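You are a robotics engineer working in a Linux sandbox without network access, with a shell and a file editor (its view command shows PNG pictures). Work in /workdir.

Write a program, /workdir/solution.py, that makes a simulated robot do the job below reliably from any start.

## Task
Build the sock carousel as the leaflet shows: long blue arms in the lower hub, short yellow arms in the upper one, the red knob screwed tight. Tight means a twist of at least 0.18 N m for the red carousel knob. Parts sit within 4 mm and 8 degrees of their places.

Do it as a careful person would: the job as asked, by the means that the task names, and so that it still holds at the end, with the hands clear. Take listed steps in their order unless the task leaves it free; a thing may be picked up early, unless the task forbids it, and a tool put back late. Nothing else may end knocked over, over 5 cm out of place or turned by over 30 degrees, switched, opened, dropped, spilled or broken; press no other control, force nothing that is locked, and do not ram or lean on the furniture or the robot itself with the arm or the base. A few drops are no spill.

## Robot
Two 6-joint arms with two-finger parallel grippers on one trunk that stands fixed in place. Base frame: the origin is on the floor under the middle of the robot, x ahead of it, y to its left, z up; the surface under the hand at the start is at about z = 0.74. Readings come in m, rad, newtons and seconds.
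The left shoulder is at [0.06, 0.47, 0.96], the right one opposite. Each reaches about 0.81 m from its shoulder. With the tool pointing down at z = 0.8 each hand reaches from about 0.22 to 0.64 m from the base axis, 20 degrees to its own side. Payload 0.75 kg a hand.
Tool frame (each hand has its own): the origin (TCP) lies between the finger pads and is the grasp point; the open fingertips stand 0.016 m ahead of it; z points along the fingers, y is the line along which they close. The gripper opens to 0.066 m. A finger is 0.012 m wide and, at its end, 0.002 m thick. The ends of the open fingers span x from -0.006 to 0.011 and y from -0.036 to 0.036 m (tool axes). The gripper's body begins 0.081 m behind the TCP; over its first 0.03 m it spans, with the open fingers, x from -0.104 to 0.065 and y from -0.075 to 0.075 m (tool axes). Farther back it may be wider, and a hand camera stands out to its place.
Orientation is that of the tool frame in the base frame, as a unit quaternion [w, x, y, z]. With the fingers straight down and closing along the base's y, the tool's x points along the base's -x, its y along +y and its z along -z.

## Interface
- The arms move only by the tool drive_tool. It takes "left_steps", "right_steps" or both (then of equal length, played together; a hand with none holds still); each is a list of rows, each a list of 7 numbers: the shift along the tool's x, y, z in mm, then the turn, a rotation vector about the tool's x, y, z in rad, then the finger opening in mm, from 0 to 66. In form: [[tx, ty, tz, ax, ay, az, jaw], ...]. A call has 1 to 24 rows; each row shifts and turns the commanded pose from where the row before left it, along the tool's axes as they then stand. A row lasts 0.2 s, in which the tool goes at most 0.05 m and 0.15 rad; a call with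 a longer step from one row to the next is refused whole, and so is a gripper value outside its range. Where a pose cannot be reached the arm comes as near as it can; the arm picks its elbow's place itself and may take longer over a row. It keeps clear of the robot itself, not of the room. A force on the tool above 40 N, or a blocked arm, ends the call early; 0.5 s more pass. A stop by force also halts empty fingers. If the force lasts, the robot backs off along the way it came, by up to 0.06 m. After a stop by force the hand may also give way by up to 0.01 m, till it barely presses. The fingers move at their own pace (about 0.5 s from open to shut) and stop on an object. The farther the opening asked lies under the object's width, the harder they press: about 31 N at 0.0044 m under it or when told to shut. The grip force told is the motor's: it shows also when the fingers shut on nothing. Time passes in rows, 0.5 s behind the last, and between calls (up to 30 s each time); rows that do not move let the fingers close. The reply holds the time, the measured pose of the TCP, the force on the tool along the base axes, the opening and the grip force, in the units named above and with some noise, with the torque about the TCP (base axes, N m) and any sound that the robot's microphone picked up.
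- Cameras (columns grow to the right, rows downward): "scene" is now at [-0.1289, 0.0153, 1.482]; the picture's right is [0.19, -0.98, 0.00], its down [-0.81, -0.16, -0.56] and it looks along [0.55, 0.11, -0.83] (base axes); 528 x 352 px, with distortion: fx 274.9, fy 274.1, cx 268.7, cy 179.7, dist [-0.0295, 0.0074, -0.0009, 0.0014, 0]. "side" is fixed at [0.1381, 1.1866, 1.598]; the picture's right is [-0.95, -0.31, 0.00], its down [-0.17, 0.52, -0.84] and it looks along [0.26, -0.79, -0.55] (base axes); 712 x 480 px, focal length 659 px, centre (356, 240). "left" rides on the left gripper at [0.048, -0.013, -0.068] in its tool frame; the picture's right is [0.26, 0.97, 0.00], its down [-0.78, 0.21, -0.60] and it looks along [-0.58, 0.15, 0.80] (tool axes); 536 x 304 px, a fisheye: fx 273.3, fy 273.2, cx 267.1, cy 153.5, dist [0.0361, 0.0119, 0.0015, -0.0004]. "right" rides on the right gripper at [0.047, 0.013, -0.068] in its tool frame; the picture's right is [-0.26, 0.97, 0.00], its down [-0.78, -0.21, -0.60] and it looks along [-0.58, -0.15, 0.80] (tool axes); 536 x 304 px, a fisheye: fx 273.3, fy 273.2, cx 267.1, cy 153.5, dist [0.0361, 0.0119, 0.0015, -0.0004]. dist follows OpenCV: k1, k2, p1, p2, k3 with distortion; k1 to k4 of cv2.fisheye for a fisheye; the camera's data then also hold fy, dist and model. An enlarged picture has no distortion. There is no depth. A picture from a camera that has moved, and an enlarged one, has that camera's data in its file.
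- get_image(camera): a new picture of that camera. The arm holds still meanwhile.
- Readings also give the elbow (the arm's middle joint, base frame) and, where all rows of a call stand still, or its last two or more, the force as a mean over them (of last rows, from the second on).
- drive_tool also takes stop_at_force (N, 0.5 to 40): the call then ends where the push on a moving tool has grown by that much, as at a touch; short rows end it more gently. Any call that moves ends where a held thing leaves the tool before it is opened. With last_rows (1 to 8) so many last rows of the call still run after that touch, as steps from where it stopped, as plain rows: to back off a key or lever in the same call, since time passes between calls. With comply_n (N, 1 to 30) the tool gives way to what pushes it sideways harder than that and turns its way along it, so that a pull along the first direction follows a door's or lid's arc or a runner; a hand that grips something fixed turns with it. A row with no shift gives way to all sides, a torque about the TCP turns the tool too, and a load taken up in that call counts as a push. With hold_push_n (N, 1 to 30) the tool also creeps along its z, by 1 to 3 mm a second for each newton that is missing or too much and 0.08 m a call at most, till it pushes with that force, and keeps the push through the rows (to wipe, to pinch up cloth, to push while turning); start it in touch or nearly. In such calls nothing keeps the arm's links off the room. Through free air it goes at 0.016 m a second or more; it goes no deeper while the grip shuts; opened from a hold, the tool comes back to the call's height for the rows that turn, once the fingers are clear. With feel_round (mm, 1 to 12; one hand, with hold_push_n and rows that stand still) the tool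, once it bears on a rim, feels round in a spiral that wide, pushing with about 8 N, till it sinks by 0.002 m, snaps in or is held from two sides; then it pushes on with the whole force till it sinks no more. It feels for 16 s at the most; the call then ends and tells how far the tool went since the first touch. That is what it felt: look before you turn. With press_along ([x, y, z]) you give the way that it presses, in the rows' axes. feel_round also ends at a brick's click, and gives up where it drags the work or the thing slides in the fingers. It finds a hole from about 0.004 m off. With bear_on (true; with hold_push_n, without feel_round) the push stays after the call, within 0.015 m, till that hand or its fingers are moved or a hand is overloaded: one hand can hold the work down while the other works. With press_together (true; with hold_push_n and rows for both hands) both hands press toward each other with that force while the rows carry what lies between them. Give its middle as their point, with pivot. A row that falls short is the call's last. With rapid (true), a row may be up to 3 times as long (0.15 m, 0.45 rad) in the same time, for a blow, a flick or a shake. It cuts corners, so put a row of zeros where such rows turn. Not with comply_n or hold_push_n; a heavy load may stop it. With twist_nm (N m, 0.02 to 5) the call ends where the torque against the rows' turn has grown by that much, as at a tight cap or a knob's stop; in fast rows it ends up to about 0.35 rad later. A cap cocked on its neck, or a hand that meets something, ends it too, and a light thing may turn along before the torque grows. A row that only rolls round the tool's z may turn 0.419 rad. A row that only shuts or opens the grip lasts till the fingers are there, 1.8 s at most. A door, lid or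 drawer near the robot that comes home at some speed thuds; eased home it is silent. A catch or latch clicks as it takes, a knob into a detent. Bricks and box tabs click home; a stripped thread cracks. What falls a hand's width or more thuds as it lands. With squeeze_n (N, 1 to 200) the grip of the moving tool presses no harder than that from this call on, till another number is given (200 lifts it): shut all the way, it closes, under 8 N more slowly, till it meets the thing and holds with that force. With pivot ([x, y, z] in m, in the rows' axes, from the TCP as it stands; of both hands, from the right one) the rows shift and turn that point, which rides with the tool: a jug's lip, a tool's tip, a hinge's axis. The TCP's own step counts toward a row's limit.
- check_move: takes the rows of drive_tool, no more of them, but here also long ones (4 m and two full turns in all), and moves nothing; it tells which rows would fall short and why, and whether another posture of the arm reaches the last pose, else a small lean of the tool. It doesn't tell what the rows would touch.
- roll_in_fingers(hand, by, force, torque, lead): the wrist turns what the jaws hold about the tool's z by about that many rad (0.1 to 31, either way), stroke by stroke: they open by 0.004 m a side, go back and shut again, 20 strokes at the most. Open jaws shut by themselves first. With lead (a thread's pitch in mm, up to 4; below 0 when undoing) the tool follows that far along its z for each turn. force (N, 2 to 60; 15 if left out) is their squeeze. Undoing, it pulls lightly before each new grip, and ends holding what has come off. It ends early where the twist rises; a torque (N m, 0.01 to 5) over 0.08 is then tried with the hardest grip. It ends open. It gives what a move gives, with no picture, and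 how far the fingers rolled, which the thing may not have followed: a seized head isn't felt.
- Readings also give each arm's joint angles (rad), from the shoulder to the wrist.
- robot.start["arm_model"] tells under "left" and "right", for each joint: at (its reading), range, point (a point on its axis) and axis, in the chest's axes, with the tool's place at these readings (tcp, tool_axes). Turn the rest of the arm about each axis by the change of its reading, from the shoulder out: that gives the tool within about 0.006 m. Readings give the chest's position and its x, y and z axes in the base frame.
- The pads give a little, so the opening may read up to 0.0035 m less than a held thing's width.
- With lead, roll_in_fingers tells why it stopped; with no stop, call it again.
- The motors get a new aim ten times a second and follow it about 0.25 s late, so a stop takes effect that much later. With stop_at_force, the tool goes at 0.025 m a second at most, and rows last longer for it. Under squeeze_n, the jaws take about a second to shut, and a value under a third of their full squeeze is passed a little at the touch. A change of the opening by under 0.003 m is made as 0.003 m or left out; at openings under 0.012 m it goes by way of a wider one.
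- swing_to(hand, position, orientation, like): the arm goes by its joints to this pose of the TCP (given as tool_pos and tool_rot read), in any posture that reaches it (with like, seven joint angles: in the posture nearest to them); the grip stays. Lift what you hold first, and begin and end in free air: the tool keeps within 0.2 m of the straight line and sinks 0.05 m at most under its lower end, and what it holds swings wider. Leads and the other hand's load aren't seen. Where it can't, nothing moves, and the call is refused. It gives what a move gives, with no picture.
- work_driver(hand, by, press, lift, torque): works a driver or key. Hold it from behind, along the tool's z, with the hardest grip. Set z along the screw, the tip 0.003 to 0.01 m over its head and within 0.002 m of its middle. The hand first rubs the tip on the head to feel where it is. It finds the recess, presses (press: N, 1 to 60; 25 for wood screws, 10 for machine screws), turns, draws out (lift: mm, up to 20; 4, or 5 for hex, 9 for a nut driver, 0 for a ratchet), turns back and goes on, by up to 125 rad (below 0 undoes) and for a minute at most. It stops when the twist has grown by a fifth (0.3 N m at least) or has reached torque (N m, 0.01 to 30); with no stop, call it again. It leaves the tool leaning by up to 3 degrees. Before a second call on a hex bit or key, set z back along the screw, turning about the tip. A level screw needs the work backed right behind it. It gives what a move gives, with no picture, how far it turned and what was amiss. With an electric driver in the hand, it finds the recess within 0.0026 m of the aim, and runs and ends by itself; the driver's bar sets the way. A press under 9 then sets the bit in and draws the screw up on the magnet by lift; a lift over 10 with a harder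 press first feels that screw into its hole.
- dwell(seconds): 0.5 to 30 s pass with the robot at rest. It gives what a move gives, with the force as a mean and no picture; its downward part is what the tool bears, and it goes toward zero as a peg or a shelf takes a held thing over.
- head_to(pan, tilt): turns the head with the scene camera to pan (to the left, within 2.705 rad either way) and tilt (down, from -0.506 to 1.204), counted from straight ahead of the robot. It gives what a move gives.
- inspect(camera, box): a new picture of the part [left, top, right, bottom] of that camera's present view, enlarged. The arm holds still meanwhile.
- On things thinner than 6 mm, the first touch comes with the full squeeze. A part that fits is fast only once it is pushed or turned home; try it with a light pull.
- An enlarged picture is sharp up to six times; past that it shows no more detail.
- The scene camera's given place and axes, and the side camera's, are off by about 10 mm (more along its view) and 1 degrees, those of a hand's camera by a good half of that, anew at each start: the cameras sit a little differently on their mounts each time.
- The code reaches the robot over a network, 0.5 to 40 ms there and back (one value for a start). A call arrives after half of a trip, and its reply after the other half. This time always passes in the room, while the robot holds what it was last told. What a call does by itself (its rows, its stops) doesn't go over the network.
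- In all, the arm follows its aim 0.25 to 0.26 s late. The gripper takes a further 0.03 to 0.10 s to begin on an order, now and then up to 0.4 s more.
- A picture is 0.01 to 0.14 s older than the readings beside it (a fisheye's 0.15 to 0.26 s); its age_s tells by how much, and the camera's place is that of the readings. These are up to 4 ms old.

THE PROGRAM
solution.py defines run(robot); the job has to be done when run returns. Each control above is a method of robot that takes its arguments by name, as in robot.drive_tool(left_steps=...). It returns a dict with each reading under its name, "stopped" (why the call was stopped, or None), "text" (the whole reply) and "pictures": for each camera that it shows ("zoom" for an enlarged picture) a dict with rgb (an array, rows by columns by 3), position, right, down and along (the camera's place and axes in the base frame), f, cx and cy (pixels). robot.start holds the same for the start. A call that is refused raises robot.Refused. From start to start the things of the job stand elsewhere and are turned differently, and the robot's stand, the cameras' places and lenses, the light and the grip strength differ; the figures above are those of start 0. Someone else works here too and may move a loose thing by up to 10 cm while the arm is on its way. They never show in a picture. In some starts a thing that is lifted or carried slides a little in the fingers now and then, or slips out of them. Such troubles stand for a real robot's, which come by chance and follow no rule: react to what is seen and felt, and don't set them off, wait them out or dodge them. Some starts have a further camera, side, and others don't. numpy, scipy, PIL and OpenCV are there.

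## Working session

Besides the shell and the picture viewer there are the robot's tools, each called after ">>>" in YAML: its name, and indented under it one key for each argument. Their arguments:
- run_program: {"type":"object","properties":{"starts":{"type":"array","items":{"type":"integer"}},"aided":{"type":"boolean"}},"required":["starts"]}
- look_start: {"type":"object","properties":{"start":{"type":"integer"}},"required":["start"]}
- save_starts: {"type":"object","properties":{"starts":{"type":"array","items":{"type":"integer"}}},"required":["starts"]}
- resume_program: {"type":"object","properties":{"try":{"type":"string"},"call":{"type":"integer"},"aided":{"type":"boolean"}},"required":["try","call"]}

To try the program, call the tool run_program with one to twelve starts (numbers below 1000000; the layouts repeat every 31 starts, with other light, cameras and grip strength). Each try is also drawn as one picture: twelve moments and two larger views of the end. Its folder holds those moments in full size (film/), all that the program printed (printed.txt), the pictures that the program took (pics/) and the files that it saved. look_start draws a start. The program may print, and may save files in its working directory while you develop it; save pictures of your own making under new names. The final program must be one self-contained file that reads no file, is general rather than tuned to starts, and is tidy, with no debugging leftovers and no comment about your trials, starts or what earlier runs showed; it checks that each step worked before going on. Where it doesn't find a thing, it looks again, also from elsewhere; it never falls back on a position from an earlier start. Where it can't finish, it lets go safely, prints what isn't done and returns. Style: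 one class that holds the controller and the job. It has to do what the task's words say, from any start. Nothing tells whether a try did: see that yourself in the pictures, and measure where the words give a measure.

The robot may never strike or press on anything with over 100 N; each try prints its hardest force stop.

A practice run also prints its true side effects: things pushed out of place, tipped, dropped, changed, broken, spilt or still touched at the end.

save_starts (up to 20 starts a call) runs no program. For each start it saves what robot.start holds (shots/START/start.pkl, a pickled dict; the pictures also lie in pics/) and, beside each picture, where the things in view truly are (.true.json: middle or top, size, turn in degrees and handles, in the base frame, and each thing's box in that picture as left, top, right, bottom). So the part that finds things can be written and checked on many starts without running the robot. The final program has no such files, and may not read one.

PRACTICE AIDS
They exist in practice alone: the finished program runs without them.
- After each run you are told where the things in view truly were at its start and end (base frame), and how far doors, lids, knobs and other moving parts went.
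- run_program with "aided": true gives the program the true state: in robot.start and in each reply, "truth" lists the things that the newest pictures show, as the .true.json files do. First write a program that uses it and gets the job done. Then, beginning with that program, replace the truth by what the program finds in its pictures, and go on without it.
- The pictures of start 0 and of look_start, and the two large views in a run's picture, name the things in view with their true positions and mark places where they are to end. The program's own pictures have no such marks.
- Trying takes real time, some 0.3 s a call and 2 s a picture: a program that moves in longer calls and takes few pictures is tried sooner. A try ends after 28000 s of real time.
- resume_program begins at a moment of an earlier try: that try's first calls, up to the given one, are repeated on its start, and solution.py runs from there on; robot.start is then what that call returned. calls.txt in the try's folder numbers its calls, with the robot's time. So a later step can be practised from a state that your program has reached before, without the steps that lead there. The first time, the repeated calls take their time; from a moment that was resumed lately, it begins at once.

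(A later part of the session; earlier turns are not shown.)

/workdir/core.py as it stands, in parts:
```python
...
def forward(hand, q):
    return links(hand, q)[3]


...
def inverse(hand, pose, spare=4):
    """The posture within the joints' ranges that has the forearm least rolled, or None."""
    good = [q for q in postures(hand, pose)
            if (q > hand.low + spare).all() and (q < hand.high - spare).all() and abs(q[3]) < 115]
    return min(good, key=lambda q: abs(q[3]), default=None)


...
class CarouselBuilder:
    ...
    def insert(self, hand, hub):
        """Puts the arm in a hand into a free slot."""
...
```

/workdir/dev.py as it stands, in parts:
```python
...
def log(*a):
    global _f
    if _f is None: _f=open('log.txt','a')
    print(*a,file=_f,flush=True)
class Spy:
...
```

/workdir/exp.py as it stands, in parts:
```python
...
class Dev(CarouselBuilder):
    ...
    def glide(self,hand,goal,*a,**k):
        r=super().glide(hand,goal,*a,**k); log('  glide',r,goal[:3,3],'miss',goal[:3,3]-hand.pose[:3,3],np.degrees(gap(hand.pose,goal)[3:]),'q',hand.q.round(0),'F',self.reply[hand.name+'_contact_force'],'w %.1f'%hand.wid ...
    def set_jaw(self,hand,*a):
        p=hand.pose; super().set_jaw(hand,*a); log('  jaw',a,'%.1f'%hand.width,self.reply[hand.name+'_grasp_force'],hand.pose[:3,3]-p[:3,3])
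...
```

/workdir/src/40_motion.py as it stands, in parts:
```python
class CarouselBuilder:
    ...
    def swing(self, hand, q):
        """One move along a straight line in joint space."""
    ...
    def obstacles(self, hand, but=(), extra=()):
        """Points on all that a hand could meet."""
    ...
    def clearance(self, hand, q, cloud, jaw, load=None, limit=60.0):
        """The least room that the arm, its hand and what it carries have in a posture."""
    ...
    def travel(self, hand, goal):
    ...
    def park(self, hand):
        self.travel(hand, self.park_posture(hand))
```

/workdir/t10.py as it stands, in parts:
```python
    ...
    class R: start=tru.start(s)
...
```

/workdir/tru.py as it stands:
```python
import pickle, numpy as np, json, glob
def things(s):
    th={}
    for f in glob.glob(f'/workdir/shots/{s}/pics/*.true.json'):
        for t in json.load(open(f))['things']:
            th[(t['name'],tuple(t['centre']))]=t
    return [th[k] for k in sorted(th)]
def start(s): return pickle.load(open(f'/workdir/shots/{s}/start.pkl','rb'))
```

```bash
cd /workdir; cat src/75_placing.py src/80_arms.py; cat exp.py dev.py solution.py
```

```text
    # ------------------------------------------------------------------------ placing

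    def choose_grasp(self, hand, thing, later):
        """The best way to take a thing, given what each grasp will cost later; None if there is none."""
        cloud, options = self.obstacles(hand, [thing]), []
        for grasp in grasps(thing.shape):
            q = inverse(hand, thing.pose @ grasp.tool, 6)
            if q is not None:
                options.append((later(grasp) + strain(q) / 2, grasp))
        best, least = None, np.inf
        for cost, grasp in sorted(options, key=lambda option: option[0]):
            if cost >= least:
                break
            plan = self.reach_for(hand, thing, grasp, cloud)
            if plan and cost + 60 / plan.room < least + 7.5:
                best, least = plan, cost + 60 / plan.room - 7.5
                best.cost = least
        return best

    def way_down(self, hand, grip, jaw, seat):
        """The best posture from which to lower a round part along the rod, and how far above its seat it has to go free."""
        cloud, best = self.obstacles(hand, [thing for thing in self.things if not thing.fitted]), Record(cost=np.inf)
        for bearing in range(0, 360, 15):
            top, bottom = (placed(rz(bearing), self.foot.pose[:3, 3] + z * UP) @ inv(grip) for z in (ROD_TOP + 25, seat))
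            q = self.fine(hand, top)
            if q is None or strain(q) > best.cost:
                continue
            for fall in range(0, int(ROD_TOP - seat) - 30, 6):
                low = self.fine(hand, at(z=fall) @ bottom)
                if low is not None and self.clearance(hand, low, cloud, jaw, None, 8) > 4:
                    cost = fall / 2 + strain(q) + strain(low) / 2 + np.abs(low - q).max() / 10
                    if cost < best.cost and self.line(hand, q, at(z=fall) @ bottom, 20):
                        best = Record(cost=cost, q=q, fall=fall, low=low)
                    break
        return best

    def ghost(self, hand, q):
        """A hand as an obstacle at a place where it is going to be."""
        _, elbow, _, tool = links(hand, q)
        return Record(pose=np.eye(4), shape=Record(points=np.vstack([carry(tool, HAND_POINTS), carry(elbow, FOREARM_POINTS)])))

    def watch(self, hand, points, bearing, rise, later):
        """Takes the other hand's camera to where it sees points and is out of the way."""
        viewer = self.other(hand)
        screens = [screen for screen in self.screens() if norm(screen[0][:3, 3] - viewer.pose[:3, 3]) > 45]
        q = self.viewpoint(viewer, points, 190, bearing, rise, extra=[self.ghost(hand, later)], screens=screens)
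        if q is None:
            raise RuntimeError("no place from which to watch")
        self.travel(viewer, q)

    def observe(self, hand, work, points):
        """Measures the held part and the work with all cameras."""
        held = hand.held
        shots = [self.snap(self.other(hand), points), self.snap(hand, points), self.overview(points)]
        others = screens_of([thing for thing in self.things if thing.fitted and thing not in (held, work)])
        for shot in shots:
            shot.screens = shot.screens + others
        shots[1].doubt = (0.3, 0.1)
        firm = spread(1.5, 0.15) if work is self.foot else spread(1.5, (1.5, 1.5, 4))
        covariance = fit([held, work], [spread(2, 3), firm], shots, (14, 10, 7, 5, 3, 2, 2))
        hand.grip = inv(hand.pose) @ held.pose
        self.carry_arms(work)
        return shots

    def measure_grip(self, hand):
        held = hand.held
        shot = self.snap(hand, carry(held.pose, held.shape.key))
        shot.doubt = (0.01, 0.01)
        fit([held], [spread(3, 5)], [shot], (24, 18, 12, 8, 5, 3, 2))
        hand.grip = inv(hand.pose) @ held.pose
        return shot

    def align(self, hand, work, tip, goal, points):
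        """Brings a point of the held part to just above its goal; goal() gives the part's pose there."""
        for height in 20, 12, 7, 4, 3, 2.5, 2, 1.5:
            self.observe(hand, work, points())
            want = at(z=height) @ goal()
            turn = np.degrees(norm(gap(hand.held.pose, want)[3:]))
            off = carry(goal(), tip) - carry(hand.held.pose, tip)
            if norm(off[:2]) < 0.5 and off[2] > -8 and turn < 2:
                return True
            if turn > (1 if height > 10 else 2):
                self.glide(hand, at(z=max(height, 8) + 4 - height) @ want @ inv(hand.grip), 3)
            self.creep(hand, carry(hand.grip, tip), carry(want, tip))
        return False

    def sink(self, hand, tip, steps, aim):
        """Lowers the held part by steps; False where it is held up."""
        point = carry(hand.grip, tip)
        for step in steps:
            here = carry(hand.pose, point)
            aim = np.r_[(aim[:2] + here[:2]) / 2, here[2] - step]
            if self.creep(hand, point, aim)[2] < -max(2.5, 0.4 * step):
                return False
        return True

    def thread(self, hand, thing, seat):
        """Slides a round part down the rod."""
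        ways = {}

        def later(grasp):
            if grasp.style not in ways:
                ways[grasp.style] = self.way_down(hand, inv(grasp.tool), min(66, grasp.width + 10), seat).cost
            return ways[grasp.style]

        self.examine(hand, thing)
        plan = self.choose_grasp(hand, thing, later)
        if not self.take(hand, thing, plan):
            return False
        self.glide(hand, at(z=45) @ hand.pose)
        self.measure_grip(hand)
        jaw = min(66, plan.grasp.width + 10)
        way = self.way_down(hand, hand.grip, jaw, seat)
        self.travel(hand, way.q)

        def points():
            return carry(self.foot.pose, lathe((25, ROD_TOP - 35), (25, ROD_TOP + 50)))

        def goal():
            return placed(swing_onto(thing.pose[:3, 2], UP) @ thing.pose, carry(self.foot.pose, ROD_TOP * UP))

        self.watch(hand, points(), heading(self.other(hand).shoulder - self.foot.pose[:3, 3]), 10, way.low)
        if not self.align(hand, self.foot, np.zeros(3), goal, points):
            return False
        above = thing.pose[2, 3] - goal()[2, 3]
        depth = ROD_TOP - seat - way.fall - 24
        count = int(depth / 20) + 1
        done = self.sink(hand, np.zeros(3), [above + 3, 7, 7, 7] + [depth / count] * count, goal()[:3, 3])
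        self.let_go(hand, jaw)
        thing.pose, thing.fitted, thing.arms = at(z=seat - ROD_TOP) @ goal(), True, {}
        self.withdraw(hand)
        return done

    def relax(self, hand):
        """Takes the strain out of an arm whose hand is held by something."""
        self.shift(hand, forward(hand, self.lead(hand, hand.q, 0))[:3, 3] - forward(hand, hand.aim)[:3, 3])

    def slide_foot(self, hand, place):
        foot = self.foot
        shift = np.r_[place - foot.pose[:2, 3], 0]

        def later(grasp):
            q = self.fine(hand, at(*shift) @ foot.pose @ grasp.tool)
            return np.inf if q is None else abs(q[3]) / 10 + abs(grasp.lean - 65) / 5 + grasp.place / 15

        plan = self.choose_grasp(hand, foot, later)
        if not self.take(hand, foot, plan, 20):
            return False
        goal = at(*shift) @ hand.pose
        self.glide(hand, at(z=4) @ goal, 6, free=False)
        self.shift(hand, (goal[:3, 3] - hand.pose[:3, 3]) * (1, 1, 0))
        self.relax(hand)
        self.let_go(hand, 30)
        foot.pose = placed(rz(heading(foot.pose[:3, 0])), np.r_[foot.pose[:2, 3], TABLE])
        self.withdraw(hand)
        return True

    # ------------------------------------------------------------------------ the arms

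    def carry_arms(self, hub):
        for k, arm in getattr(hub, "arms", {}).items():
            arm.pose = slot_pose(hub.pose, k)

    def ways_in(self, hand, grip, hub, headings):
        """For each heading at which an arm with this grip can be put into a hub: the cost and the postures."""
        core = np.vstack([carry(thing.pose, thing.shape.points) for thing in self.things
                          if thing.fitted and thing.shape.kind != "arm"])
        ways, room = [], None
        for bearing in headings:
            tool = slot_pose(placed(rz(bearing), hub.pose[:3, 3]), 0) @ inv(grip)
            q, low = self.fine(hand, at(z=TENON + 25) @ tool), self.fine(hand, tool)
            if q is not None and low is not None and np.abs(q - low).max() < 25:
                room = room or self.clearance(hand, low, core, 18, None, 10)
                if room < 2.5:
                    return []
                ways.append(Record(cost=strain(q) + strain(low) / 2 + 60 / room, heading=bearing, q=q, low=low))
        return ways

    def free_slots(self, hub):
        return {k: heading(slot_pose(hub.pose, k)[:3, 0]) for k in range(5) if k not in hub.arms}

    def way_in(self, hand, grip, hub, turning):
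        """The best way to a free slot, if need be after turning the hub."""
        slots = self.free_slots(hub)
        ways = self.ways_in(hand, grip, hub, [*slots.values(), *range(0, 360 * (turning and bool(hub.arms)), 20)])
        for way in ways:
            way.slot = min(slots, key=lambda k: abs(wrap(way.heading - slots[k])))
            way.turn = wrap(way.heading - slots[way.slot])
            way.cost += (25 + abs(way.turn) / 15) * (abs(way.turn) > 1e-6)
        return min(ways, key=lambda way: way.cost, default=Record(cost=np.inf))

    def stroke(self, hand, hub, turn):
        """The best path for a fingertip that turns a hub by one of its arms, or None."""
        axis, best = hub.pose[:3, 3], None
        home, way = heading(axis - hand.shoulder), np.sign(turn)
        cloud = self.obstacles(hand, hub.arms.values())
        own = np.vstack([carry(arm.pose, arm.shape.points) for arm in hub.arms.values()])
        for arm, lean, roll in itertools.product(hub.arms.values(), (0, 20, 35, 50), (0, 180)):
            radius, first = arm.shape.end - 12, heading(arm.pose[:3, 0])
            tool = rz(home) @ ry(180 - lean) @ rz(roll) @ at(z=-16)
            bearings = np.linspace(first - 22 * way, first + turn - 6 * way, int(abs(turn) / 7) + 4)
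            poses = [at(*carry(at(*axis) @ rz(bearing), (radius, 0, 22))) @ tool for bearing in bearings]
            path = [self.fine(hand, pose) for pose in (at(z=35) @ poses[0], *poses, at(z=35) @ poses[-1])]
            if all(q is not None for q in path) and np.abs(np.diff(path, axis=0)).max() < 25:
                cost = np.mean([strain(q) for q in path]) + lean / 5 + roll / 60
                if ((best is None or cost < best.cost) and self.clearance(hand, path[1], own, 0, None, 8) > 3
                        and all(self.clearance(hand, q, cloud, 0, None, 15) > 10 for q in path)):
                    best = Record(cost=cost, hand=hand, path=path)
        return best

    def turn_hub(self, hub, turn):
        strokes = [stroke for stroke in (self.stroke(hand, hub, turn) for hand in self.hands) if stroke]
        if not strokes:
            raise RuntimeError("the hub cannot be turned")
        stroke = min(strokes, key=lambda stroke: stroke.cost)
        hand = stroke.hand
        self.park(self.other(hand))
        self.set_jaw(hand, 0)
        self.travel(hand, stroke.path[0])
        self.glide(hand, forward(hand, stroke.path[1]))
        self.follow(hand, stroke.path[2:-1])
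        self.follow(hand, stroke.path[-3:-2])
        self.glide(hand, at(z=35) @ hand.pose)
        hub.pose = hub.pose @ rz(turn)
        self.carry_arms(hub)
        self.set_jaw(hand, 66)
        shot = self.look(hand, carry(hub.pose, hub.shape.key), 170, heading(hand.shoulder - hub.pose[:3, 3]), 55)
        shot.screens += screens_of([self.foot])
        self.locate(hub, [shot], 3, range(-20, 21, 4), (1.5, (1, 1, 5)))
        self.carry_arms(hub)

    def insert(self, hand, hub):
        """Puts the arm in a hand into a free slot."""
        arm, tip = hand.held, -TENON * UP
        way = self.way_in(hand, hand.grip, hub, False)
        self.travel(hand, way.q)

        def points():
            return np.vstack([carry(hub.pose, hub.shape.key), carry(arm.pose, block((-6, 70), (0,), (-20, 10)))])

        def goal():
            return slot_pose(hub.pose, way.slot) @ at(z=TENON)

        home = heading(self.other(hand).shoulder - hub.pose[:3, 3])
        self.watch(hand, points(), home + wrap(way.heading + 90 - home, 180) / 2, 30, way.low)
        if not self.align(hand, hub, tip, goal, points):
            return False
        above = arm.pose[2, 3] - goal()[2, 3]
        done = self.sink(hand, tip, [above + 3, 6, 6, 4, 3, 3], carry(goal(), tip))
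        self.observe(hand, hub, points())
        self.let_go(hand, 18)
        arm.fitted, hub.arms[way.slot] = True, arm
        self.withdraw(hand)
        return done

    def fit_arm(self, hand, arm, hub):
        ways = {}

        def later(grasp):
            if grasp.style != "top":
                return np.inf
            return self.way_in(hand, inv(grasp.tool), hub, True).cost + 0.3 * grasp.place

        plan = self.choose_grasp(hand, arm, later)
        way = self.way_in(hand, inv(plan.grasp.tool), hub, True)
        if abs(way.turn) > 1:
            self.turn_hub(hub, way.turn)
        self.examine(hand, arm)
        plan = self.choose_grasp(hand, arm, lambda grasp: np.inf if grasp.style != "top" else
                                 self.way_in(hand, inv(grasp.tool), hub, False).cost + 0.3 * grasp.place)
        if not self.take(hand, arm, plan):
            return False
        self.glide(hand, at(z=45) @ hand.pose)
        self.measure_grip(hand)
        return self.insert(hand, hub)
"dev: logging subclass"
from dev import *
import tru
from t10 import report
class Dev(CarouselBuilder):
    n=0
    def snap(self,*a,**k):
        s=super().snap(*a,**k); Dev.n+=1; s.n=Dev.n; return s
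    def overview(self,*a,**k):
        s=super().overview(*a,**k); Dev.n+=1; s.n=Dev.n; return s
    def save(self,things,shots,tag):
        for s in shots: cv2.imwrite(f'{s.n:03d}_{tag}.jpg'.replace(' ',''),draw(things,s))
    def locate(self,thing,shots,*a,**k):
        p=thing.pose; m=super().locate(thing,shots,*a,**k); log('locate',thing.shape.kind,'%.2f'%m,thing.pose[:3,3],gap(p,thing.pose)*[1,1,1,57,57,57],'t',self.reply['time']); self.save([thing],shots,thing.shape.kind); return m
    def creep(self,hand,point,target,*a):
        e=target-carry(hand.pose,point); a0=forward(hand,hand.aim)[:3,3]; m=super().creep(hand,point,target,*a); log('  creep',e,'cmd',forward(hand,hand.aim)[:3,3]-a0,'->',m,'F',self.reply[hand.name+'_contact_force']); return m
    def glide(self,hand,goal,*a,**k):
        r=super().glide(hand,goal,*a,**k); log('  glide',r,goal[:3,3],'miss',goal[:3,3]-hand.pose[:3,3],np.degrees(gap(hand.pose,goal)[3:]),'q',hand.q.round(0),'F',self.reply[hand.name+'_contact_force'],'w %.1f'%hand.width); return r
    def set_jaw(self,hand,*a):
        p=hand.pose; super().set_jaw(hand,*a); log('  jaw',a,'%.1f'%hand.width,self.reply[hand.name+'_grasp_force'],hand.pose[:3,3]-p[:3,3])
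    def observe(self,hand,work,points):
        p,w=hand.held.pose,work.pose; shots=super().observe(hand,work,points); self.save([hand.held,work],shots,'obs')
        log(' observe',shots[0].n,'%.2f %.2f'%(hand.held.match,work.match),'held',hand.held.pose[:3,3]-p[:3,3],np.degrees(gap(p,hand.held.pose)[3:]).round(1),'work',work.pose[:3,3]-w[:3,3],np.degrees(gap(w,work.pose)[3:]).round(1),'t',self.reply['time']); return shots
    def measure_grip(self,hand):
        p=hand.held.pose; s=super().measure_grip(hand); self.save([hand.held],[s],'grip'); log(' grip',s.n,'%.2f'%hand.held.match,gap(p,hand.held.pose)*[1,1,1,57,57,57]); return s
    def choose_grasp(self,hand,thing,later):
        t=time.time(); p=super().choose_grasp(hand,thing,later); log('choose',thing.name,thing.pose[:3,3].round(),p and (p.grasp.style,p.grasp.place,p.grasp.lean,'room %.1f cost %.0f'%(p.room,p.cost),p.q.round()),'%.1fs'%(time.time()-t)); return p
    def survey(self,hand):
        t=time.time(); shots=super().survey(hand); self.save(self.things+self.boards,shots,'survey'); pickle.dump([pack(s)|dict(screens=s.screens) for s in shots],open(f'survey_{hand.name}.pkl','wb')); log('survey',[s.size for s in shots],[int(s.f) for s in shots],'%.0fs'%(time.time()-t)); return shots
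    def search(self,name,shots,region):
        t=super().search(name,shots,region)
        if region.sum()<2000: self.save([t],shots,'exam'); log(' examine',shots[0].n,name,'%.2f'%t.match,t.pose[:3,3],'hd %.0f tilt %.0f'%(heading(t.pose[:3,0]),angle(t.pose[:3,2],UP)))
        return t
    def turn_hub(self,hub,turn):
        p=hub.pose; log('turn',turn); super().turn_hub(hub,turn); log(' turned %.1f'%heading((inv(p)@hub.pose)[:3,0]))
    def checkpoint(self,tag):
        r=self.robot; self.robot=None; rep=self.reply; self.reply=None; pickle.dump((self,Dev.n),open(f'cp_{tag}.pkl','wb')); self.robot=r; self.reply=rep; log('CHECKPOINT',tag,'call',r.n,'t',rep['time'],'real %.0f'%(time.time()-r.t0))
def start_no(): return int(os.getcwd().split('start')[-1].split('_')[0])
def begin(robot):
    S=start_no(); r=Spy(robot); b=Dev(r); pickle.dump(robot.start,open('start.pkl','wb'))
    for h in b.hands: b.swing(h,h.q)
    for h in b.hands: b.park(h)
    shot=b.first_look(); log('rough',b.front,report(b,S)); e=b.eye
    b.calibrate_all(shot); log('eye',gap(e,b.eye)*[1,1,1,57,57,57],b.front)
    log('cal',[(h.offset,gap(h.nominal,h.mount)[:3]) for h in b.hands],np.array([s.miss for s in b.sightings]))
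    for h in b.hands: b.survey(h); b.park(h)
    log('fine',report(b,S,False),np.array([x.match for x in b.boards])); b.foot.fitted=True; b.checkpoint('survey')
    return b
def resume(robot,run,tag):
    b,Dev.n=pickle.load(open(f'/workdir/runs/{run}/cp_{tag}.pkl','rb')); r=Spy(robot); now=robot.start; r.start=pickle.load(open(f'/workdir/runs/{run}/start.pkl','rb')); pickle.dump(r.start,open('start.pkl','wb')); b.robot=r; b.note(now); return b
"dev wrapper: logging, picture saving"
import sys,time,pickle,os,traceback; sys.path.insert(0,'/workdir')
from core import *
import core
np.set_printoptions(precision=2,suppress=True,linewidth=170)
_f=None
def log(*a):
    global _f
    if _f is None: _f=open('log.txt','a')
    print(*a,file=_f,flush=True)
class Spy:
    def __init__(s,robot): s._r=robot; s.start=robot.start; s.Refused=robot.Refused; s.n=0; s.truth={}; s.real=0; s.t0=time.time(); s.keep(robot.start); s.last_pic=None
    def keep(s,r):
        if r.get('truth') : s.last_truth=r['truth']
    def __getattr__(s,name):
        f=getattr(s._r,name)
        def call(**k):
            t=time.time(); s.n+=1
            try: r=f(**k)
            except Exception as e: log('REFUSED',name,e); raise
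            s.real+=time.time()-t; s.keep(r)
            if name=='inspect': s.last_pic=r['pictures']['zoom']
            if r.get('stopped'): log('STOP',name,r['stopped'])
            txt=[l for l in r['text'].split('\n') if not l.startswith(('time','left_','right_','chest','head pan','zoom','truth')) and 'joints allow' not in l]
            if txt and name!='inspect' and name!='get_image': log('TEXT',s.n,name,' | '.join(txt)[:400])
            return r
        return call
def draw(things,shot,im=None,col=(0,255,0)):
    if im is None: im=shot.rgb[...,::-1].astype(np.uint8).copy()
    for t in things:
        e=outline(t,shot,[o for o in things if o is not t],4)
        for u in pixels(shot,carry(t.pose,e.points)): cv2.circle(im,tuple(np.round(u).astype(int)),0,col,-1)
    return im
def pack(shot): return dict(rgb=shot.rgb.astype(np.uint8),f=shot.f,centre=shot.centre,pose=shot.pose,hand=getattr(getattr(shot,'hand',None),'name',None),read=getattr(shot,'read',None))
def unpack(d):
    s=shot_from(dict(rgb=d['rgb'],f=d['f'],cx=d['centre'][0]+.5,cy=d['centre'][1]+.5),d['pose']); s.name=d['hand']; s.read=d['read']; return s
NAMES={'carousel foot':'foot','white carousel post':'post','blue hub':'blue hub','yellow hub':'yellow hub','long blue peg arm':'blue arm','short yellow peg arm':'yellow arm','white flanged spool':'spool','teal hub cover':'cover'}
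def from_truth(ts):
    out=[]
    for t in ts:
        if t['name'] not in NAMES: continue
        n=NAMES[t['name']]; S=SHAPES[n]
        out.append(Record(name=n,shape=S,truth=t,pose=at(*np.array(t['centre'])*1000)@rz(t['yaw'])@(rx(t['tilt']) if t['tilt']>45 else np.eye(4))@at(*-S.middle)))
    return out
import sys; sys.path.insert(0,'/workdir')
from exp import *
def run(robot):
  try:
    b=begin(robot); h=b.left
    if b.foot.pose[0,3]>450:
        log('slide',b.slide_foot(h,np.array([max(b.front[0]+85,400),70.])))
        K=b.foot.shape.key; s=b.look(b.right,carry(b.foot.pose,K),300,-120,25); b.locate(b.foot,[s,b.overview(carry(b.foot.pose,K))],20,doubt=((8,8,1),.2))
    b.checkpoint('foot')
    log('post',b.thread(h,b.thing('post'),20)); b.checkpoint('post')
    hub=b.thing('blue hub'); log('hub',b.thread(h,hub,95)); b.checkpoint('hub')
    for k in range(3):
        arm=max([t for t in b.loose(h) if t.name=='blue arm'],key=lambda t:t.pose[2,3])
        log('arm',b.fit_arm(h,arm,hub)); log('  rel',[gap(slot_pose(hub.pose,k),a.pose)*[1,1,1,57,57,57] for k,a in hub.arms.items() if a is arm]); b.checkpoint('arm%d'%k)
  except Exception: log(traceback.format_exc())
```

```bash
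cd /workdir; ls runs/015_start2 | tr '\n' ' '; echo; grep -n "CHECKPOINT hub" runs/015_start2/log.txt; awk '/CHECKPOINT post/{f=1} f' runs/015_start2/log.txt | cut -c1-220 | head -120; cat mont.py
```

```text
002_hub.jpg 003_hub.jpg 004_hub.jpg 005_hub.jpg 006_hub.jpg 007_hub.jpg 008_foot.jpg 009_foot.jpg 010_hub.jpg 011_hub.jpg 012_hub.jpg 013_hub.jpg 014_hub.jpg 015_hub.jpg 016_foot.jpg 017_foot.jpg 018_survey.jpg 019_survey.jpg 020_survey.jpg 021_survey.jpg 022_survey.jpg 023_survey.jpg 024_foot.jpg 025_foot.jpg 026_exam.jpg 027_exam.jpg 028_grip.jpg 029_obs.jpg 030_obs.jpg 031_obs.jpg 032_obs.jpg 033_obs.jpg 034_obs.jpg 035_obs.jpg 036_obs.jpg 037_obs.jpg 038_obs.jpg 039_obs.jpg 040_obs.jpg 041_exam.jpg 042_exam.jpg 043_grip.jpg 044_obs.jpg 045_obs.jpg 046_obs.jpg 047_obs.jpg 048_obs.jpg 049_obs.jpg 050_obs.jpg 051_obs.jpg 052_obs.jpg 053_obs.jpg 054_obs.jpg 055_obs.jpg 056_exam.jpg 057_exam.jpg 058_grip.jpg 059_obs.jpg 060_obs.jpg 061_obs.jpg 062_obs.jpg 063_obs.jpg 064_obs.jpg 065_obs.jpg 066_obs.jpg 067_obs.jpg 068_obs.jpg 069_obs.jpg 070_obs.jpg 071_obs.jpg 072_obs.jpg 073_obs.jpg 074_exam.jpg 075_exam.jpg 076_grip.jpg calls.txt cp_arm0.pkl cp_foot.pkl cp_hub.pkl cp_post.pkl cp_survey.pkl film film.png log.txt pics printed.txt solution.py start.pkl survey_left.pkl survey_right.pkl 
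95:CHECKPOINT hub call 224 t 271.7 real 569
CHECKPOINT post call 179 t 225.5 real 461
 examine 41 blue hub 0.95 [361.89 414.02 744.08] hd 66 tilt 10
choose blue hub [362. 414. 744.] ((17, 32), 17, 32, 'room 7.7 cost 22', array([-13.,  33., 146.,  -6., -41.,   2.])) 4.8s
  glide True [356.5  414.26 788.64] miss [ 0.5   0.46 -1.47] [-0.14  0.24  0.16] q [-13.  25. 148.  -7. -35.   3.] F [-1.3, -1.2, 6.1] w 65.9
  creep [ 0.47  0.49 -6.5 ] cmd [ 0.46  1.   -6.66] -> [ 0.63 -0.64  0.84] F [-4.1, -0.1, 7.2]
  creep [ 0.63 -0.64 -8.16] cmd [ 0.39 -1.73 -8.17] -> [-0.04 -0.09  0.16] F [-3.7, 1.7, 6.9]
  creep [-0.04 -0.09 -7.84] cmd [-0.08 -0.44 -7.84] -> [ 0.56 -0.15 -0.19] F [-2.5, 1.6, 6.4]
  jaw (0, 200) 56.2 28.1 [ 0.67 -0.53 -0.36]
  glide True [356.61 413.87 811.48] miss [0.63 0.4  1.51] [-0.12 -0.19 -0.17] q [-14.  18. 148. -10. -28.   6.] F [4.5, -2.4, -9.8] w 56.2
 grip 43 0.82 [-0.3   0.16  0.3  -0.1   0.15  0.18]
 observe 44 0.75 0.80 held [ 0.32 -0.28 -0.05] [-0.1 -0.1  0.1] work [-1.28 -1.79  0.59] [ 0.1 -0.1  0. ] t 256.1
  creep [-1.19 -2.7  -5.34] cmd [ -0.41  -4.46 -14.93] -> [-2.48  3.24  3.86] F [1.8, -0.3, 4.4]
 observe 47 0.70 0.85 held [-0.31 -0.13 -0.44] [ 0.1  0.1 -0. ] work [ 0.14  0.2  -0.4 ] [ 0.1 -0.   0. ] t 258.6
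  creep [-2.16  3.25 -4.1 ] cmd [-2.14  6.53  9.21] -> [0.21 0.24 0.91] F [5.4, -7.5, 0.8]
 observe 50 0.70 0.86 held [-0.18  0.36 -0.34] [ 0.1 -0.1  0. ] work [ 0.11  0.19 -0.08] [ 0.1 -0.   0. ] t 261.0
  creep [ 0.39 -0.19 -3.84] cmd [  1.78  -1.66 -10.76] -> [-0.15  0.28 -0.75] F [2.7, -4.2, 3.9]
 observe 53 0.70 0.91 held [ 0.11  0.1  -0.26] [-0.  0.  0.] work [ 0.08  0.03 -0.09] [ 0.1 -0.   0. ] t 263.3
  creep [ -0.12  -0.09 -10.58] cmd [  0.5    0.01 -17.18] -> [-0.67 -0.4  -1.39] F [0.4, -0.1, 4.3]
  creep [-0.34 -0.2  -7.  ] cmd [-2.44 -1.99 -6.99] -> [ 0.08 -0.04 -0.09] F [0.8, -1.4, 4.7]
  creep [ 0.04 -0.02 -7.  ] cmd [ 1.93  1.61 -7.03] -> [0.04 0.56 0.19] F [1.5, -0.4, 4.1]
  creep [ 0.02  0.28 -7.  ] cmd [ 0.18  0.4  -6.98] -> [-0.68  0.68 -4.61] F [0.3, -0.8, 14.0]
TEXT 223 drive_tool heard: thud
  jaw (66,) 65.9 0.1 [-0.1   0.32 -0.13]
  glide True [ 380.34   87.89 1023.02] miss [ 2.71  0.23 -2.16] [-0.23  0.04 -0.14] q [-52.  18.  83.   5.  46.  -9.] F [4.7, -6.1, -0.5] w 65.9
hub False
CHECKPOINT hub call 224 t 271.7 real 569
choose blue arm [615. 236. 773.] ('top', 63, 15, 'room 8.0 cost 29', array([-36.,  63.,  53.,  24.,  58.,  91.])) 0.5s
 examine 56 blue arm 0.88 [523.81 161.65 760.65] hd 41 tilt 7
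choose blue arm [524. 162. 761.] ('top', 63, 0, 'room 3.0 cost 49', array([-30.,  71.,  34.,   7.,  76., -73.])) 0.4s
  glide True [571.92 201.93 805.77] miss [1.6  0.55 0.06] [ 0.32 -0.36 -0.12] q [-30.  70.  33.   7.  79. -72.] F [-3.5, 0.9, 2.7] w 28.1
  creep [ 1.69  0.55 -4.94] cmd [ 3.98  0.16 -0.64] -> [-0.49  0.55 -1.1 ] F [-18.2, 9.8, 0.0]
  creep [ -0.49   0.55 -10.1 ] cmd [ -2.32   1.68 -14.4 ] -> [-1.36 -0.32 -0.81] F [3.4, -1.5, 2.9]
  creep [-1.36 -0.32 -1.81] cmd [-2.32 -3.01 -0.53] -> [ 0.16 -1.16  1.17] F [4.8, -1.0, 1.3]
  creep [ 0.16 -1.16 -5.83] cmd [ 1.78 -2.1  -3.69] -> [0.23 0.71 0.21] F [-16.0, 9.7, 0.9]
  jaw (0, 200) 7.0 28.1 [ 0.03 -0.12 -0.09]
  glide True [571.81 201.09 828.46] miss [ 1.46 -0.57  2.68] [ 0.01 -0.19 -0.04] q [-30.  68.  31.   7.  82. -72.] F [-1.9, 0.3, -5.6] w 7.0
 grip 58 1.00 [ 0.11  0.65 -0.06  2.98  0.71  0.12]
 observe 59 0.59 0.96 held [ 0.39 -0.97  1.7 ] [ 0.3  0.2 -0.2] work [ 3.7   2.46 -0.79] [ 0.4 -0.5 -0.6] t 298.5
  glide True [387.1  151.01 917.26] miss [ 1.66  1.54 -0.04] [ 0.26 -0.22  0.09] q [ -46.   34.   75.    4.   70. -149.] F [-2.3, 2.0, 1.0] w 7.0
  creep [ 1.7   1.69 -4.3 ] cmd [ 2.    1.44 -4.55] -> [-0.56 -0.35 -0.97] F [1.3, -1.8, 3.1]
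 observe 62 0.61 0.97 held [ 0.55  0.49 -0.34] [ 0.5 -0.1  0.2] work [ 0.7   0.56 -0.1 ] [-0.  -0.2 -0.1] t 302.0
  glide True [387.61 151.58 908.88] miss [-0.16  0.36 -1.16] [-0.   -0.07  0.11] q [ -46.   34.   76.    5.   68. -149.] F [2.3, -0.7, 1.5] w 7.0
  creep [-0.29  0.38 -5.25] cmd [ 1.07  2.57 -8.83] -> [ 0.59 -0.18 -0.13] F [1.8, -3.8, 2.4]
 observe 65 0.65 0.75 held [-0.16  0.74  0.13] [ 0.2  0.1 -0. ] work [-0.06  1.21  0.04] [-0.1 -0.1 -0. ] t 305.4
  creep [ 0.69  0.34 -5.23] cmd [ 0.37  0.7  -8.02] -> [ 0.22  0.22 -0.55] F [1.3, -1.6, 3.7]
 observe 68 0.65 0.74 held [-0.16  0.59 -0.37] [-0.1 -0.  -0.1] work [-0.02  0.03 -0.04] [-0.   0.1 -0. ] t 307.8
  creep [  0.19  -0.16 -10.23] cmd [  0.33  -0.14 -10.21] -> [-3.48  0.06 -6.53] F [0.0, 0.6, 8.9]
 observe 71 0.71 0.74 held [0.12 0.33 0.25] [-0.9  1.8 -0.1] work [-0.46 -0.3   0.06] [-2.5  3.8 -4.7] t 310.1
TEXT 271 drive_tool heard: thud
  jaw (18,) 17.8 0.1 [ 0.01 -0.09 -0.1 ]
TEXT 272 drive_tool heard: thud
  glide True [386.22 151.79 943.44] miss [0.92 0.3  0.89] [ 0.24 -0.13 -0.1 ] q [ -46.   31.   75.    4.   71. -149.] F [0.0, 0.9, -5.4] w 17.8
arm False
  rel [array([-2.45,  0.04, 25.16, -4.4 , -0.67,  4.33])]
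CHECKPOINT arm0 call 272 t 314.0 real 663
choose blue arm [626. 359. 771.] ('top', 22, 30, 'room 8.0 cost 27', array([-15.,  49.,  82.,  26.,  22., -36.])) 0.6s
 examine 74 blue arm 0.93 [507.62 359.45 773.2 ] hd -1 tilt 0
choose blue arm [508. 359. 773.] ('top', 46, 15, 'room 6.0 cost 29', array([-11.,  66.,  45.,  -3.,  84., -10.])) 0.3s
  glide True [556.86 359.06 804.11] miss [-0.95  0.23  0.01] [-0.17  0.07  0.11] q [-11.  64.  44.  -3.  86. -10.] F [3.2, -0.1, 3.6] w 27.8
  creep [-0.96  0.26 -4.99] cmd [-0.66  1.96 -4.99] -> [ 0.58 -0.19  0.11] F [4.1, -0.7, 3.1]
  creep [ 0.58 -0.19 -8.89] cmd [ 3.58 -3.29 -4.4 ] -> [ 0.04 -0.1  -1.97] F [-16.0, 3.5, 1.4]
  creep [ 0.04 -0.1  -2.97] cmd [ 0.59 -0.62 -3.14] -> [-0.54  1.   -0.09] F [-14.9, 3.9, 1.8]
  creep [-0.54  1.   -7.09] cmd [-3.48  4.65 -7.84] -> [ 1.58 -1.    1.19] F [6.2, -2.2, 2.2]
  creep [ 1.58 -1.    0.19] cmd [ 2.81 -4.29  1.08] -> [ 0.67 -0.4  -0.59] F [-15.5, 4.2, 2.1]
  jaw (0, 200) 7.0 28.4 [ 0.62 -0.8   0.09]
  glide True [556.86 358.66 826.77] miss [ 0.83 -0.08  2.97] [ 0.06 -0.48 -0.08] q [-11.  63.  42.  -3.  90. -10.] F [-1.7, 0.1, -5.1] w 7.0
 grip 76 0.90 [ 0.15  0.55  0.18  2.14 -0.23  0.1 ]
REFUSED swing_to it found no way there; nothing moved
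Traceback (most recent call last):
  File "solution.py", line 14, in run
    log('arm',b.fit_arm(h,arm,hub)); log('  rel',[gap(slot_pose(hub.pose,k),a.pose)*[1,1,1,57,57,57] for k,a in hub.arms.items() if a is arm]); b.checkpoint('arm%d'%k)
              ~~~~~~~~~^^^^^^^^^^^
  File "/workdir/core.py", line 1579, in fit_arm
    return self.insert(hand, hub)
           ~~~~~~~~~~~^^^^^^^^^^^
  File "/workdir/core.py", line 1540, in insert
    self.travel(hand, way.q)
    ~~~~~~~~~~~^^^^^^^^^^^^^
  File "/workdir/core.py", line 942, in travel
    self.swing(hand, way.pop(0))
    ~~~~~~~~~~^^^^^^^^^^^^^^^^^^
  File "/workdir/core.py", line 740, in swing
    self.note(self.robot.swing_to(
              ~~~~~~~~~~~~~~~~~~~^
  File "/workdir/dev.py", line 19, in call
    try: r=f(**k)
           ~^^^^^
Refused: it found no way there; nothing moved

import cv2, numpy as np, sys, glob
def mont(files,out='/workdir/v/a.png',cols=3,w=536,label=True):
    ims=[]
    for f in files:
        im=cv2.imread(f) if isinstance(f,str) else f
        im=cv2.resize(im,(w,int(im.shape[0]*w/im.shape[1])),interpolation=cv2.INTER_AREA if im.shape[1]>w else cv2.INTER_CUBIC)
        if isinstance(f,str) and label: cv2.putText(im,f.split('/')[-1][:-4],(3,14),0,0.5,(0,255,255),1)
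        ims.append(im)
    rows=[]
    for i in range(0,len(ims),cols):
        r=ims[i:i+cols]; h=max(a.shape[0] for a in r)
        r=[np.pad(a,((0,h-a.shape[0]),(0,0),(0,0))) for a in r]+[np.zeros((h,w,3),np.uint8)]*(cols-len(r))
        rows.append(np.hstack(r))
    cv2.imwrite(out,np.vstack(rows))
if __name__=='__main__':
    mont(sys.argv[3:],cols=int(sys.argv[1]),w=int(sys.argv[2]))
```

```bash
cd /workdir/runs/015_start2; python3 ../../mont.py 3 520 058_grip.jpg 059_obs.jpg 060_obs.jpg 068_obs.jpg 069_obs.jpg 070_obs.jpg 071_obs.jpg 072_obs.jpg 073_obs.jpg
```

```text
(no output)
```

View /workdir/v/a.png

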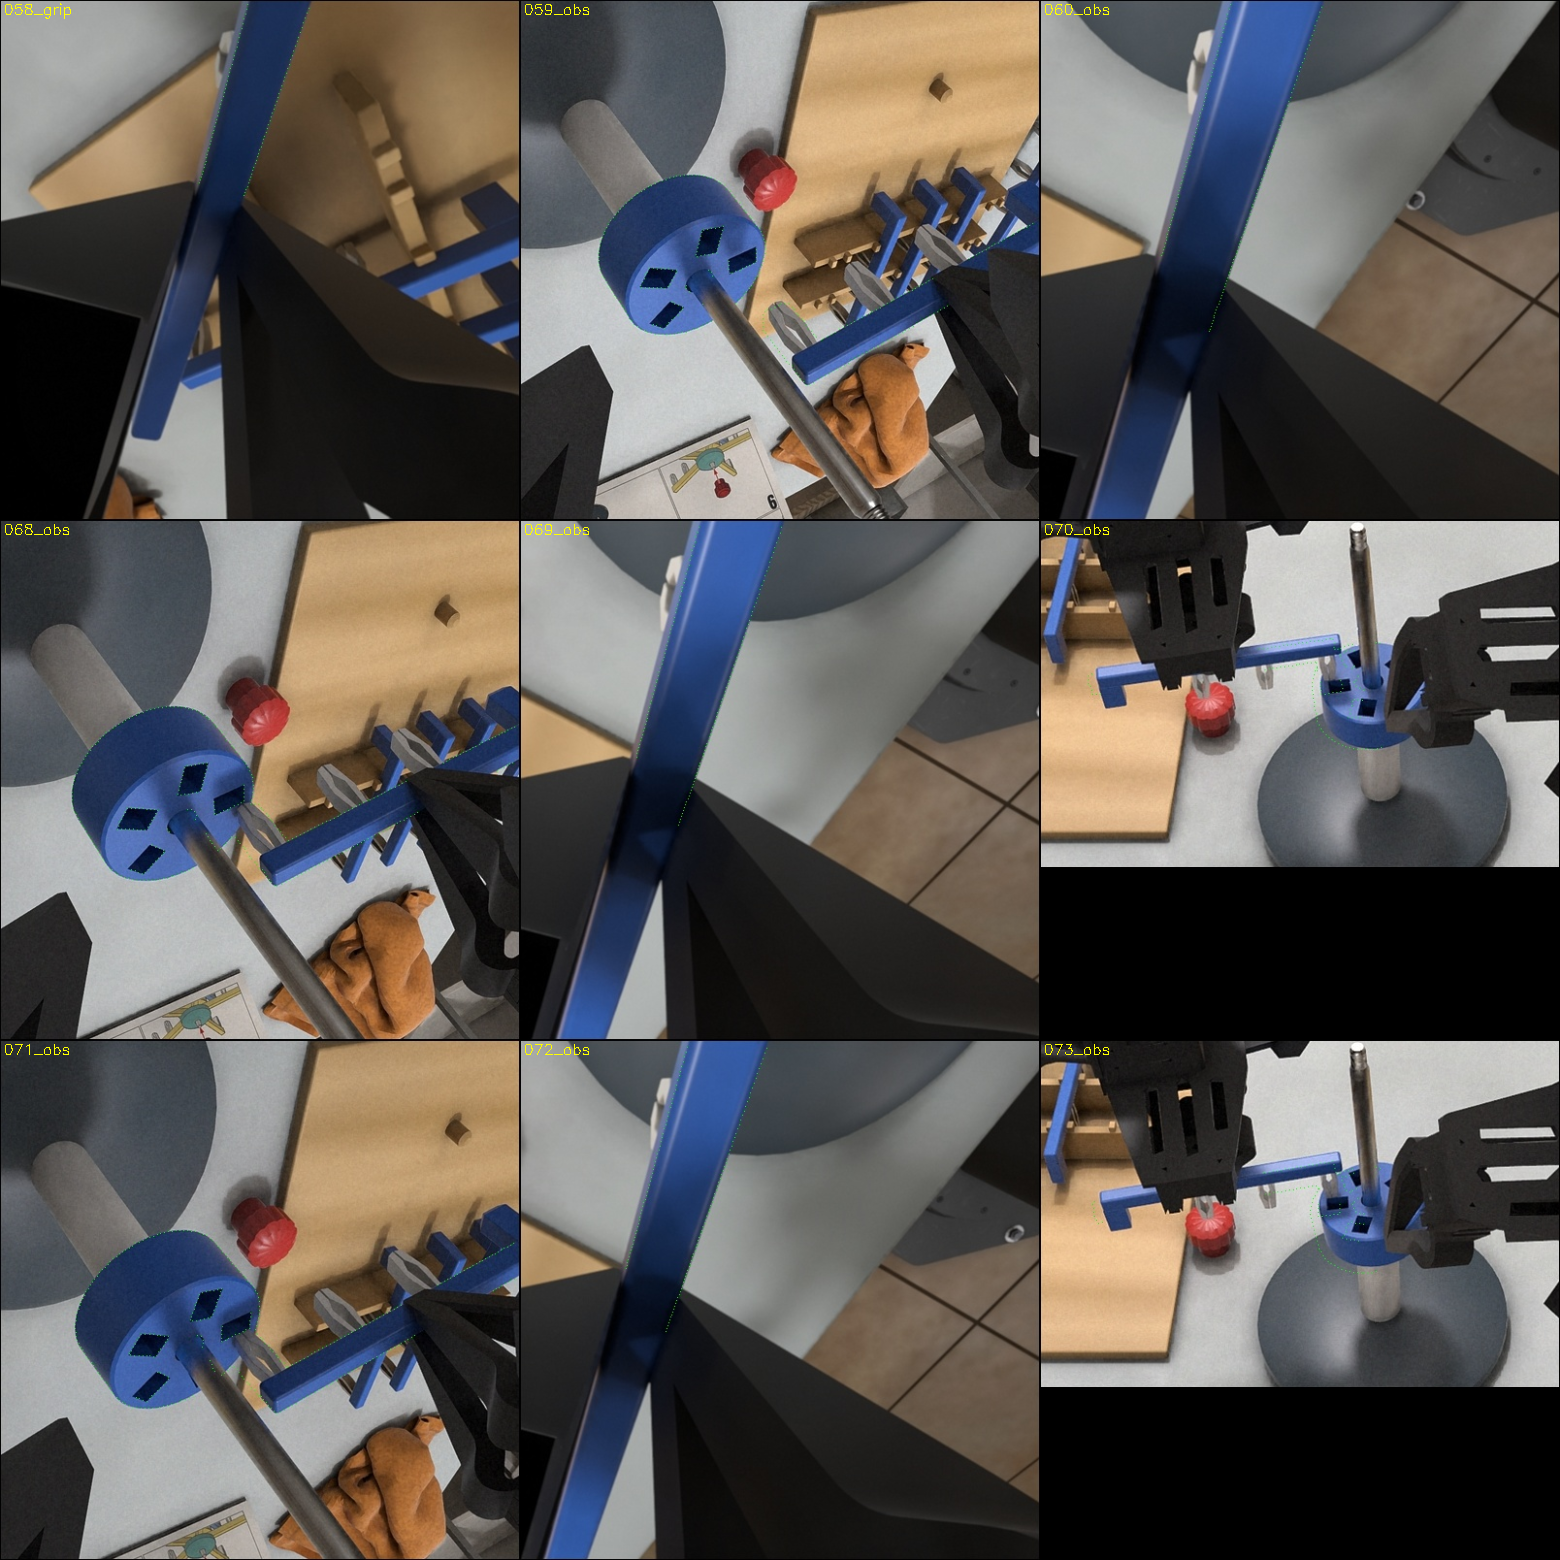

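```bash
cd /workdir/runs/015_start2; python3 ../../mont.py 3 520 056_exam.jpg 057_exam.jpg 019_survey.jpg 053_obs.jpg 054_obs.jpg 055_obs.jpg
```

```text
(no output)
```

View /workdir/v/a.png

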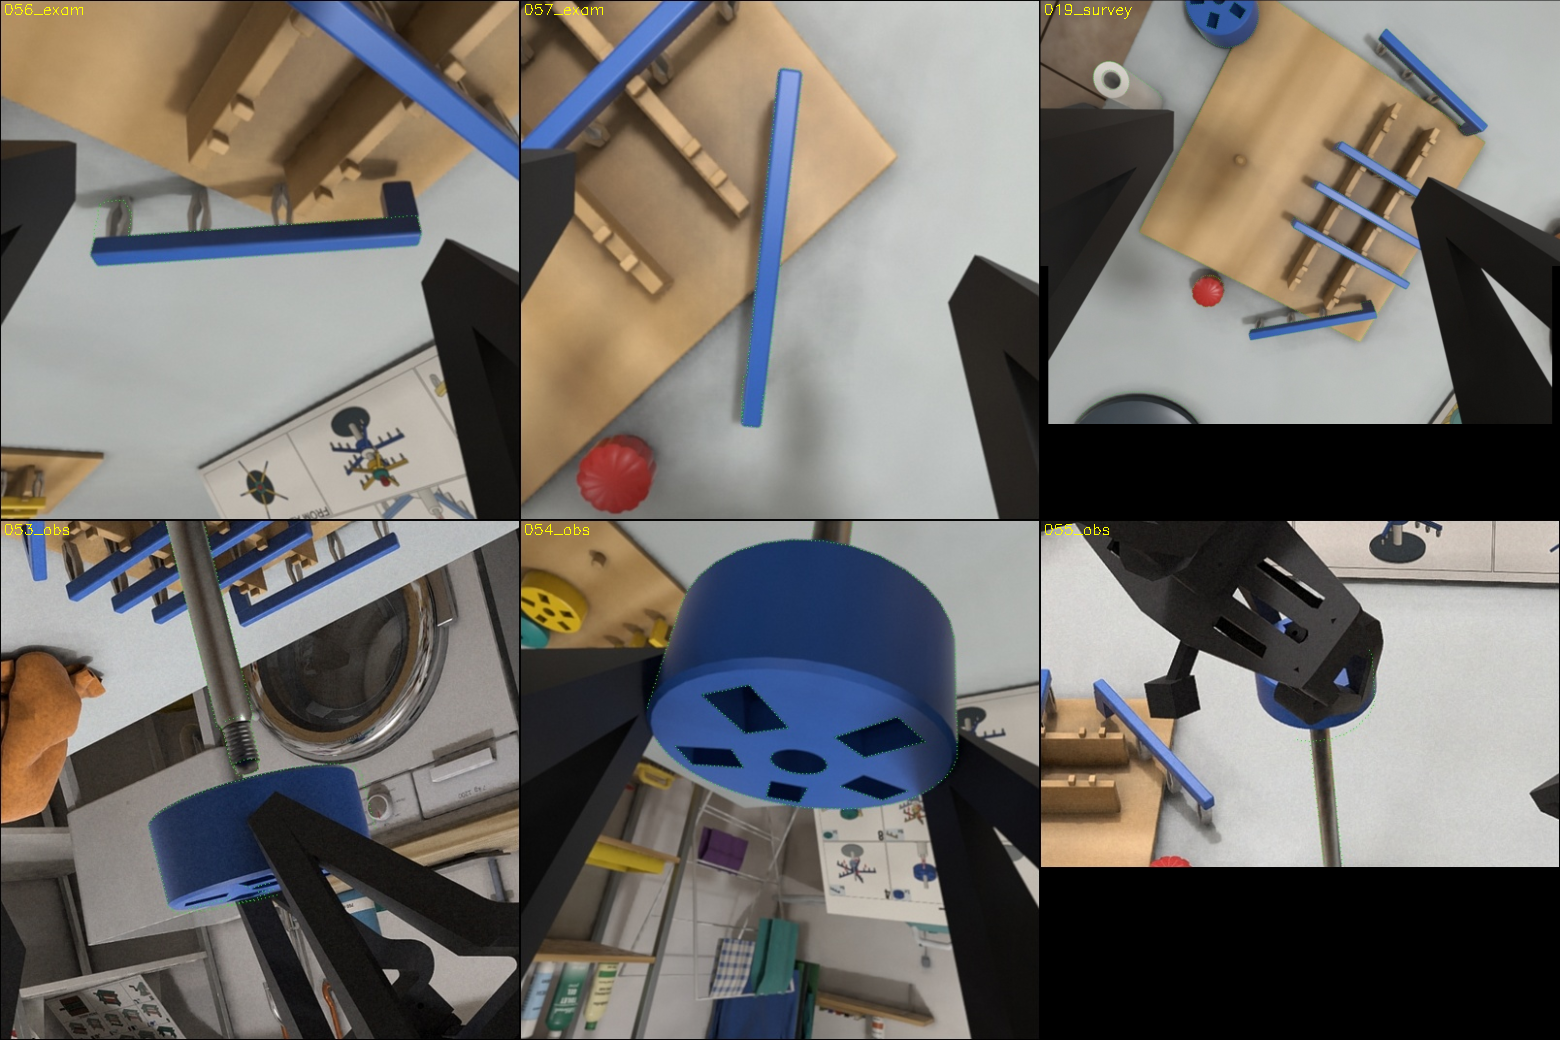

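```bash
cd /workdir; cat > solution.py <<'E'
import sys; sys.path.insert(0,'/workdir')
from exp import *
def run(robot):
  try:
    r=Spy(robot); b=Dev(r); b.front=np.array([600.,0,TABLE]); L,R=b.hands
    for h in b.hands: b.swing(h,h.q)
    for h in b.hands: b.park(h)
    C=at(370,0,1020)
    def room(): return b.clearance(R,R.q,b.obstacles(R),R.jaw,None,150)
    cfg=[('face',C@rz(-70)@ry(110),C@rz(70)@ry(110)),
         ('perp',C@rz(-70)@ry(100)@rz(90),C@at(60,0,0)@rz(45)@ry(165)),
         ('side',C@rz(-30)@ry(150),C@rz(30)@ry(150)),
         ('fwd',C@rz(-40)@ry(105),C@rz(40)@ry(105))]
    for name,PL,PR in cfg:
        log(name)
        b.park(R); b.travel(L,inverse(L,PL)); b.set_jaw(L,10); b.set_jaw(R,30)
        b.travel(R,inverse(R,at(0,-200,0)@PR))
        for d in range(180,-20,-15):
            q=inverse(R,at(0,-d,0)@PR); c=b.clearance(R,q,b.obstacles(R),R.jaw,None,150)
            if c<10: log(' end',d); break
            try: b.swing(R,q); log(' swing ok',d,'%.0f'%c)
            except robot.Refused:
                log(' swing refused',d,'%.0f'%c); ok=b.glide(R,forward(R,q))
                if not ok: break
        try: b.swing(R,inverse(R,at(0,-200,0)@PR)); log(' back ok')
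        except robot.Refused: b.glide(R,at(0,-200,0)@PR)
  except Exception: log(traceback.format_exc())
E
```

```text
(no output)
```

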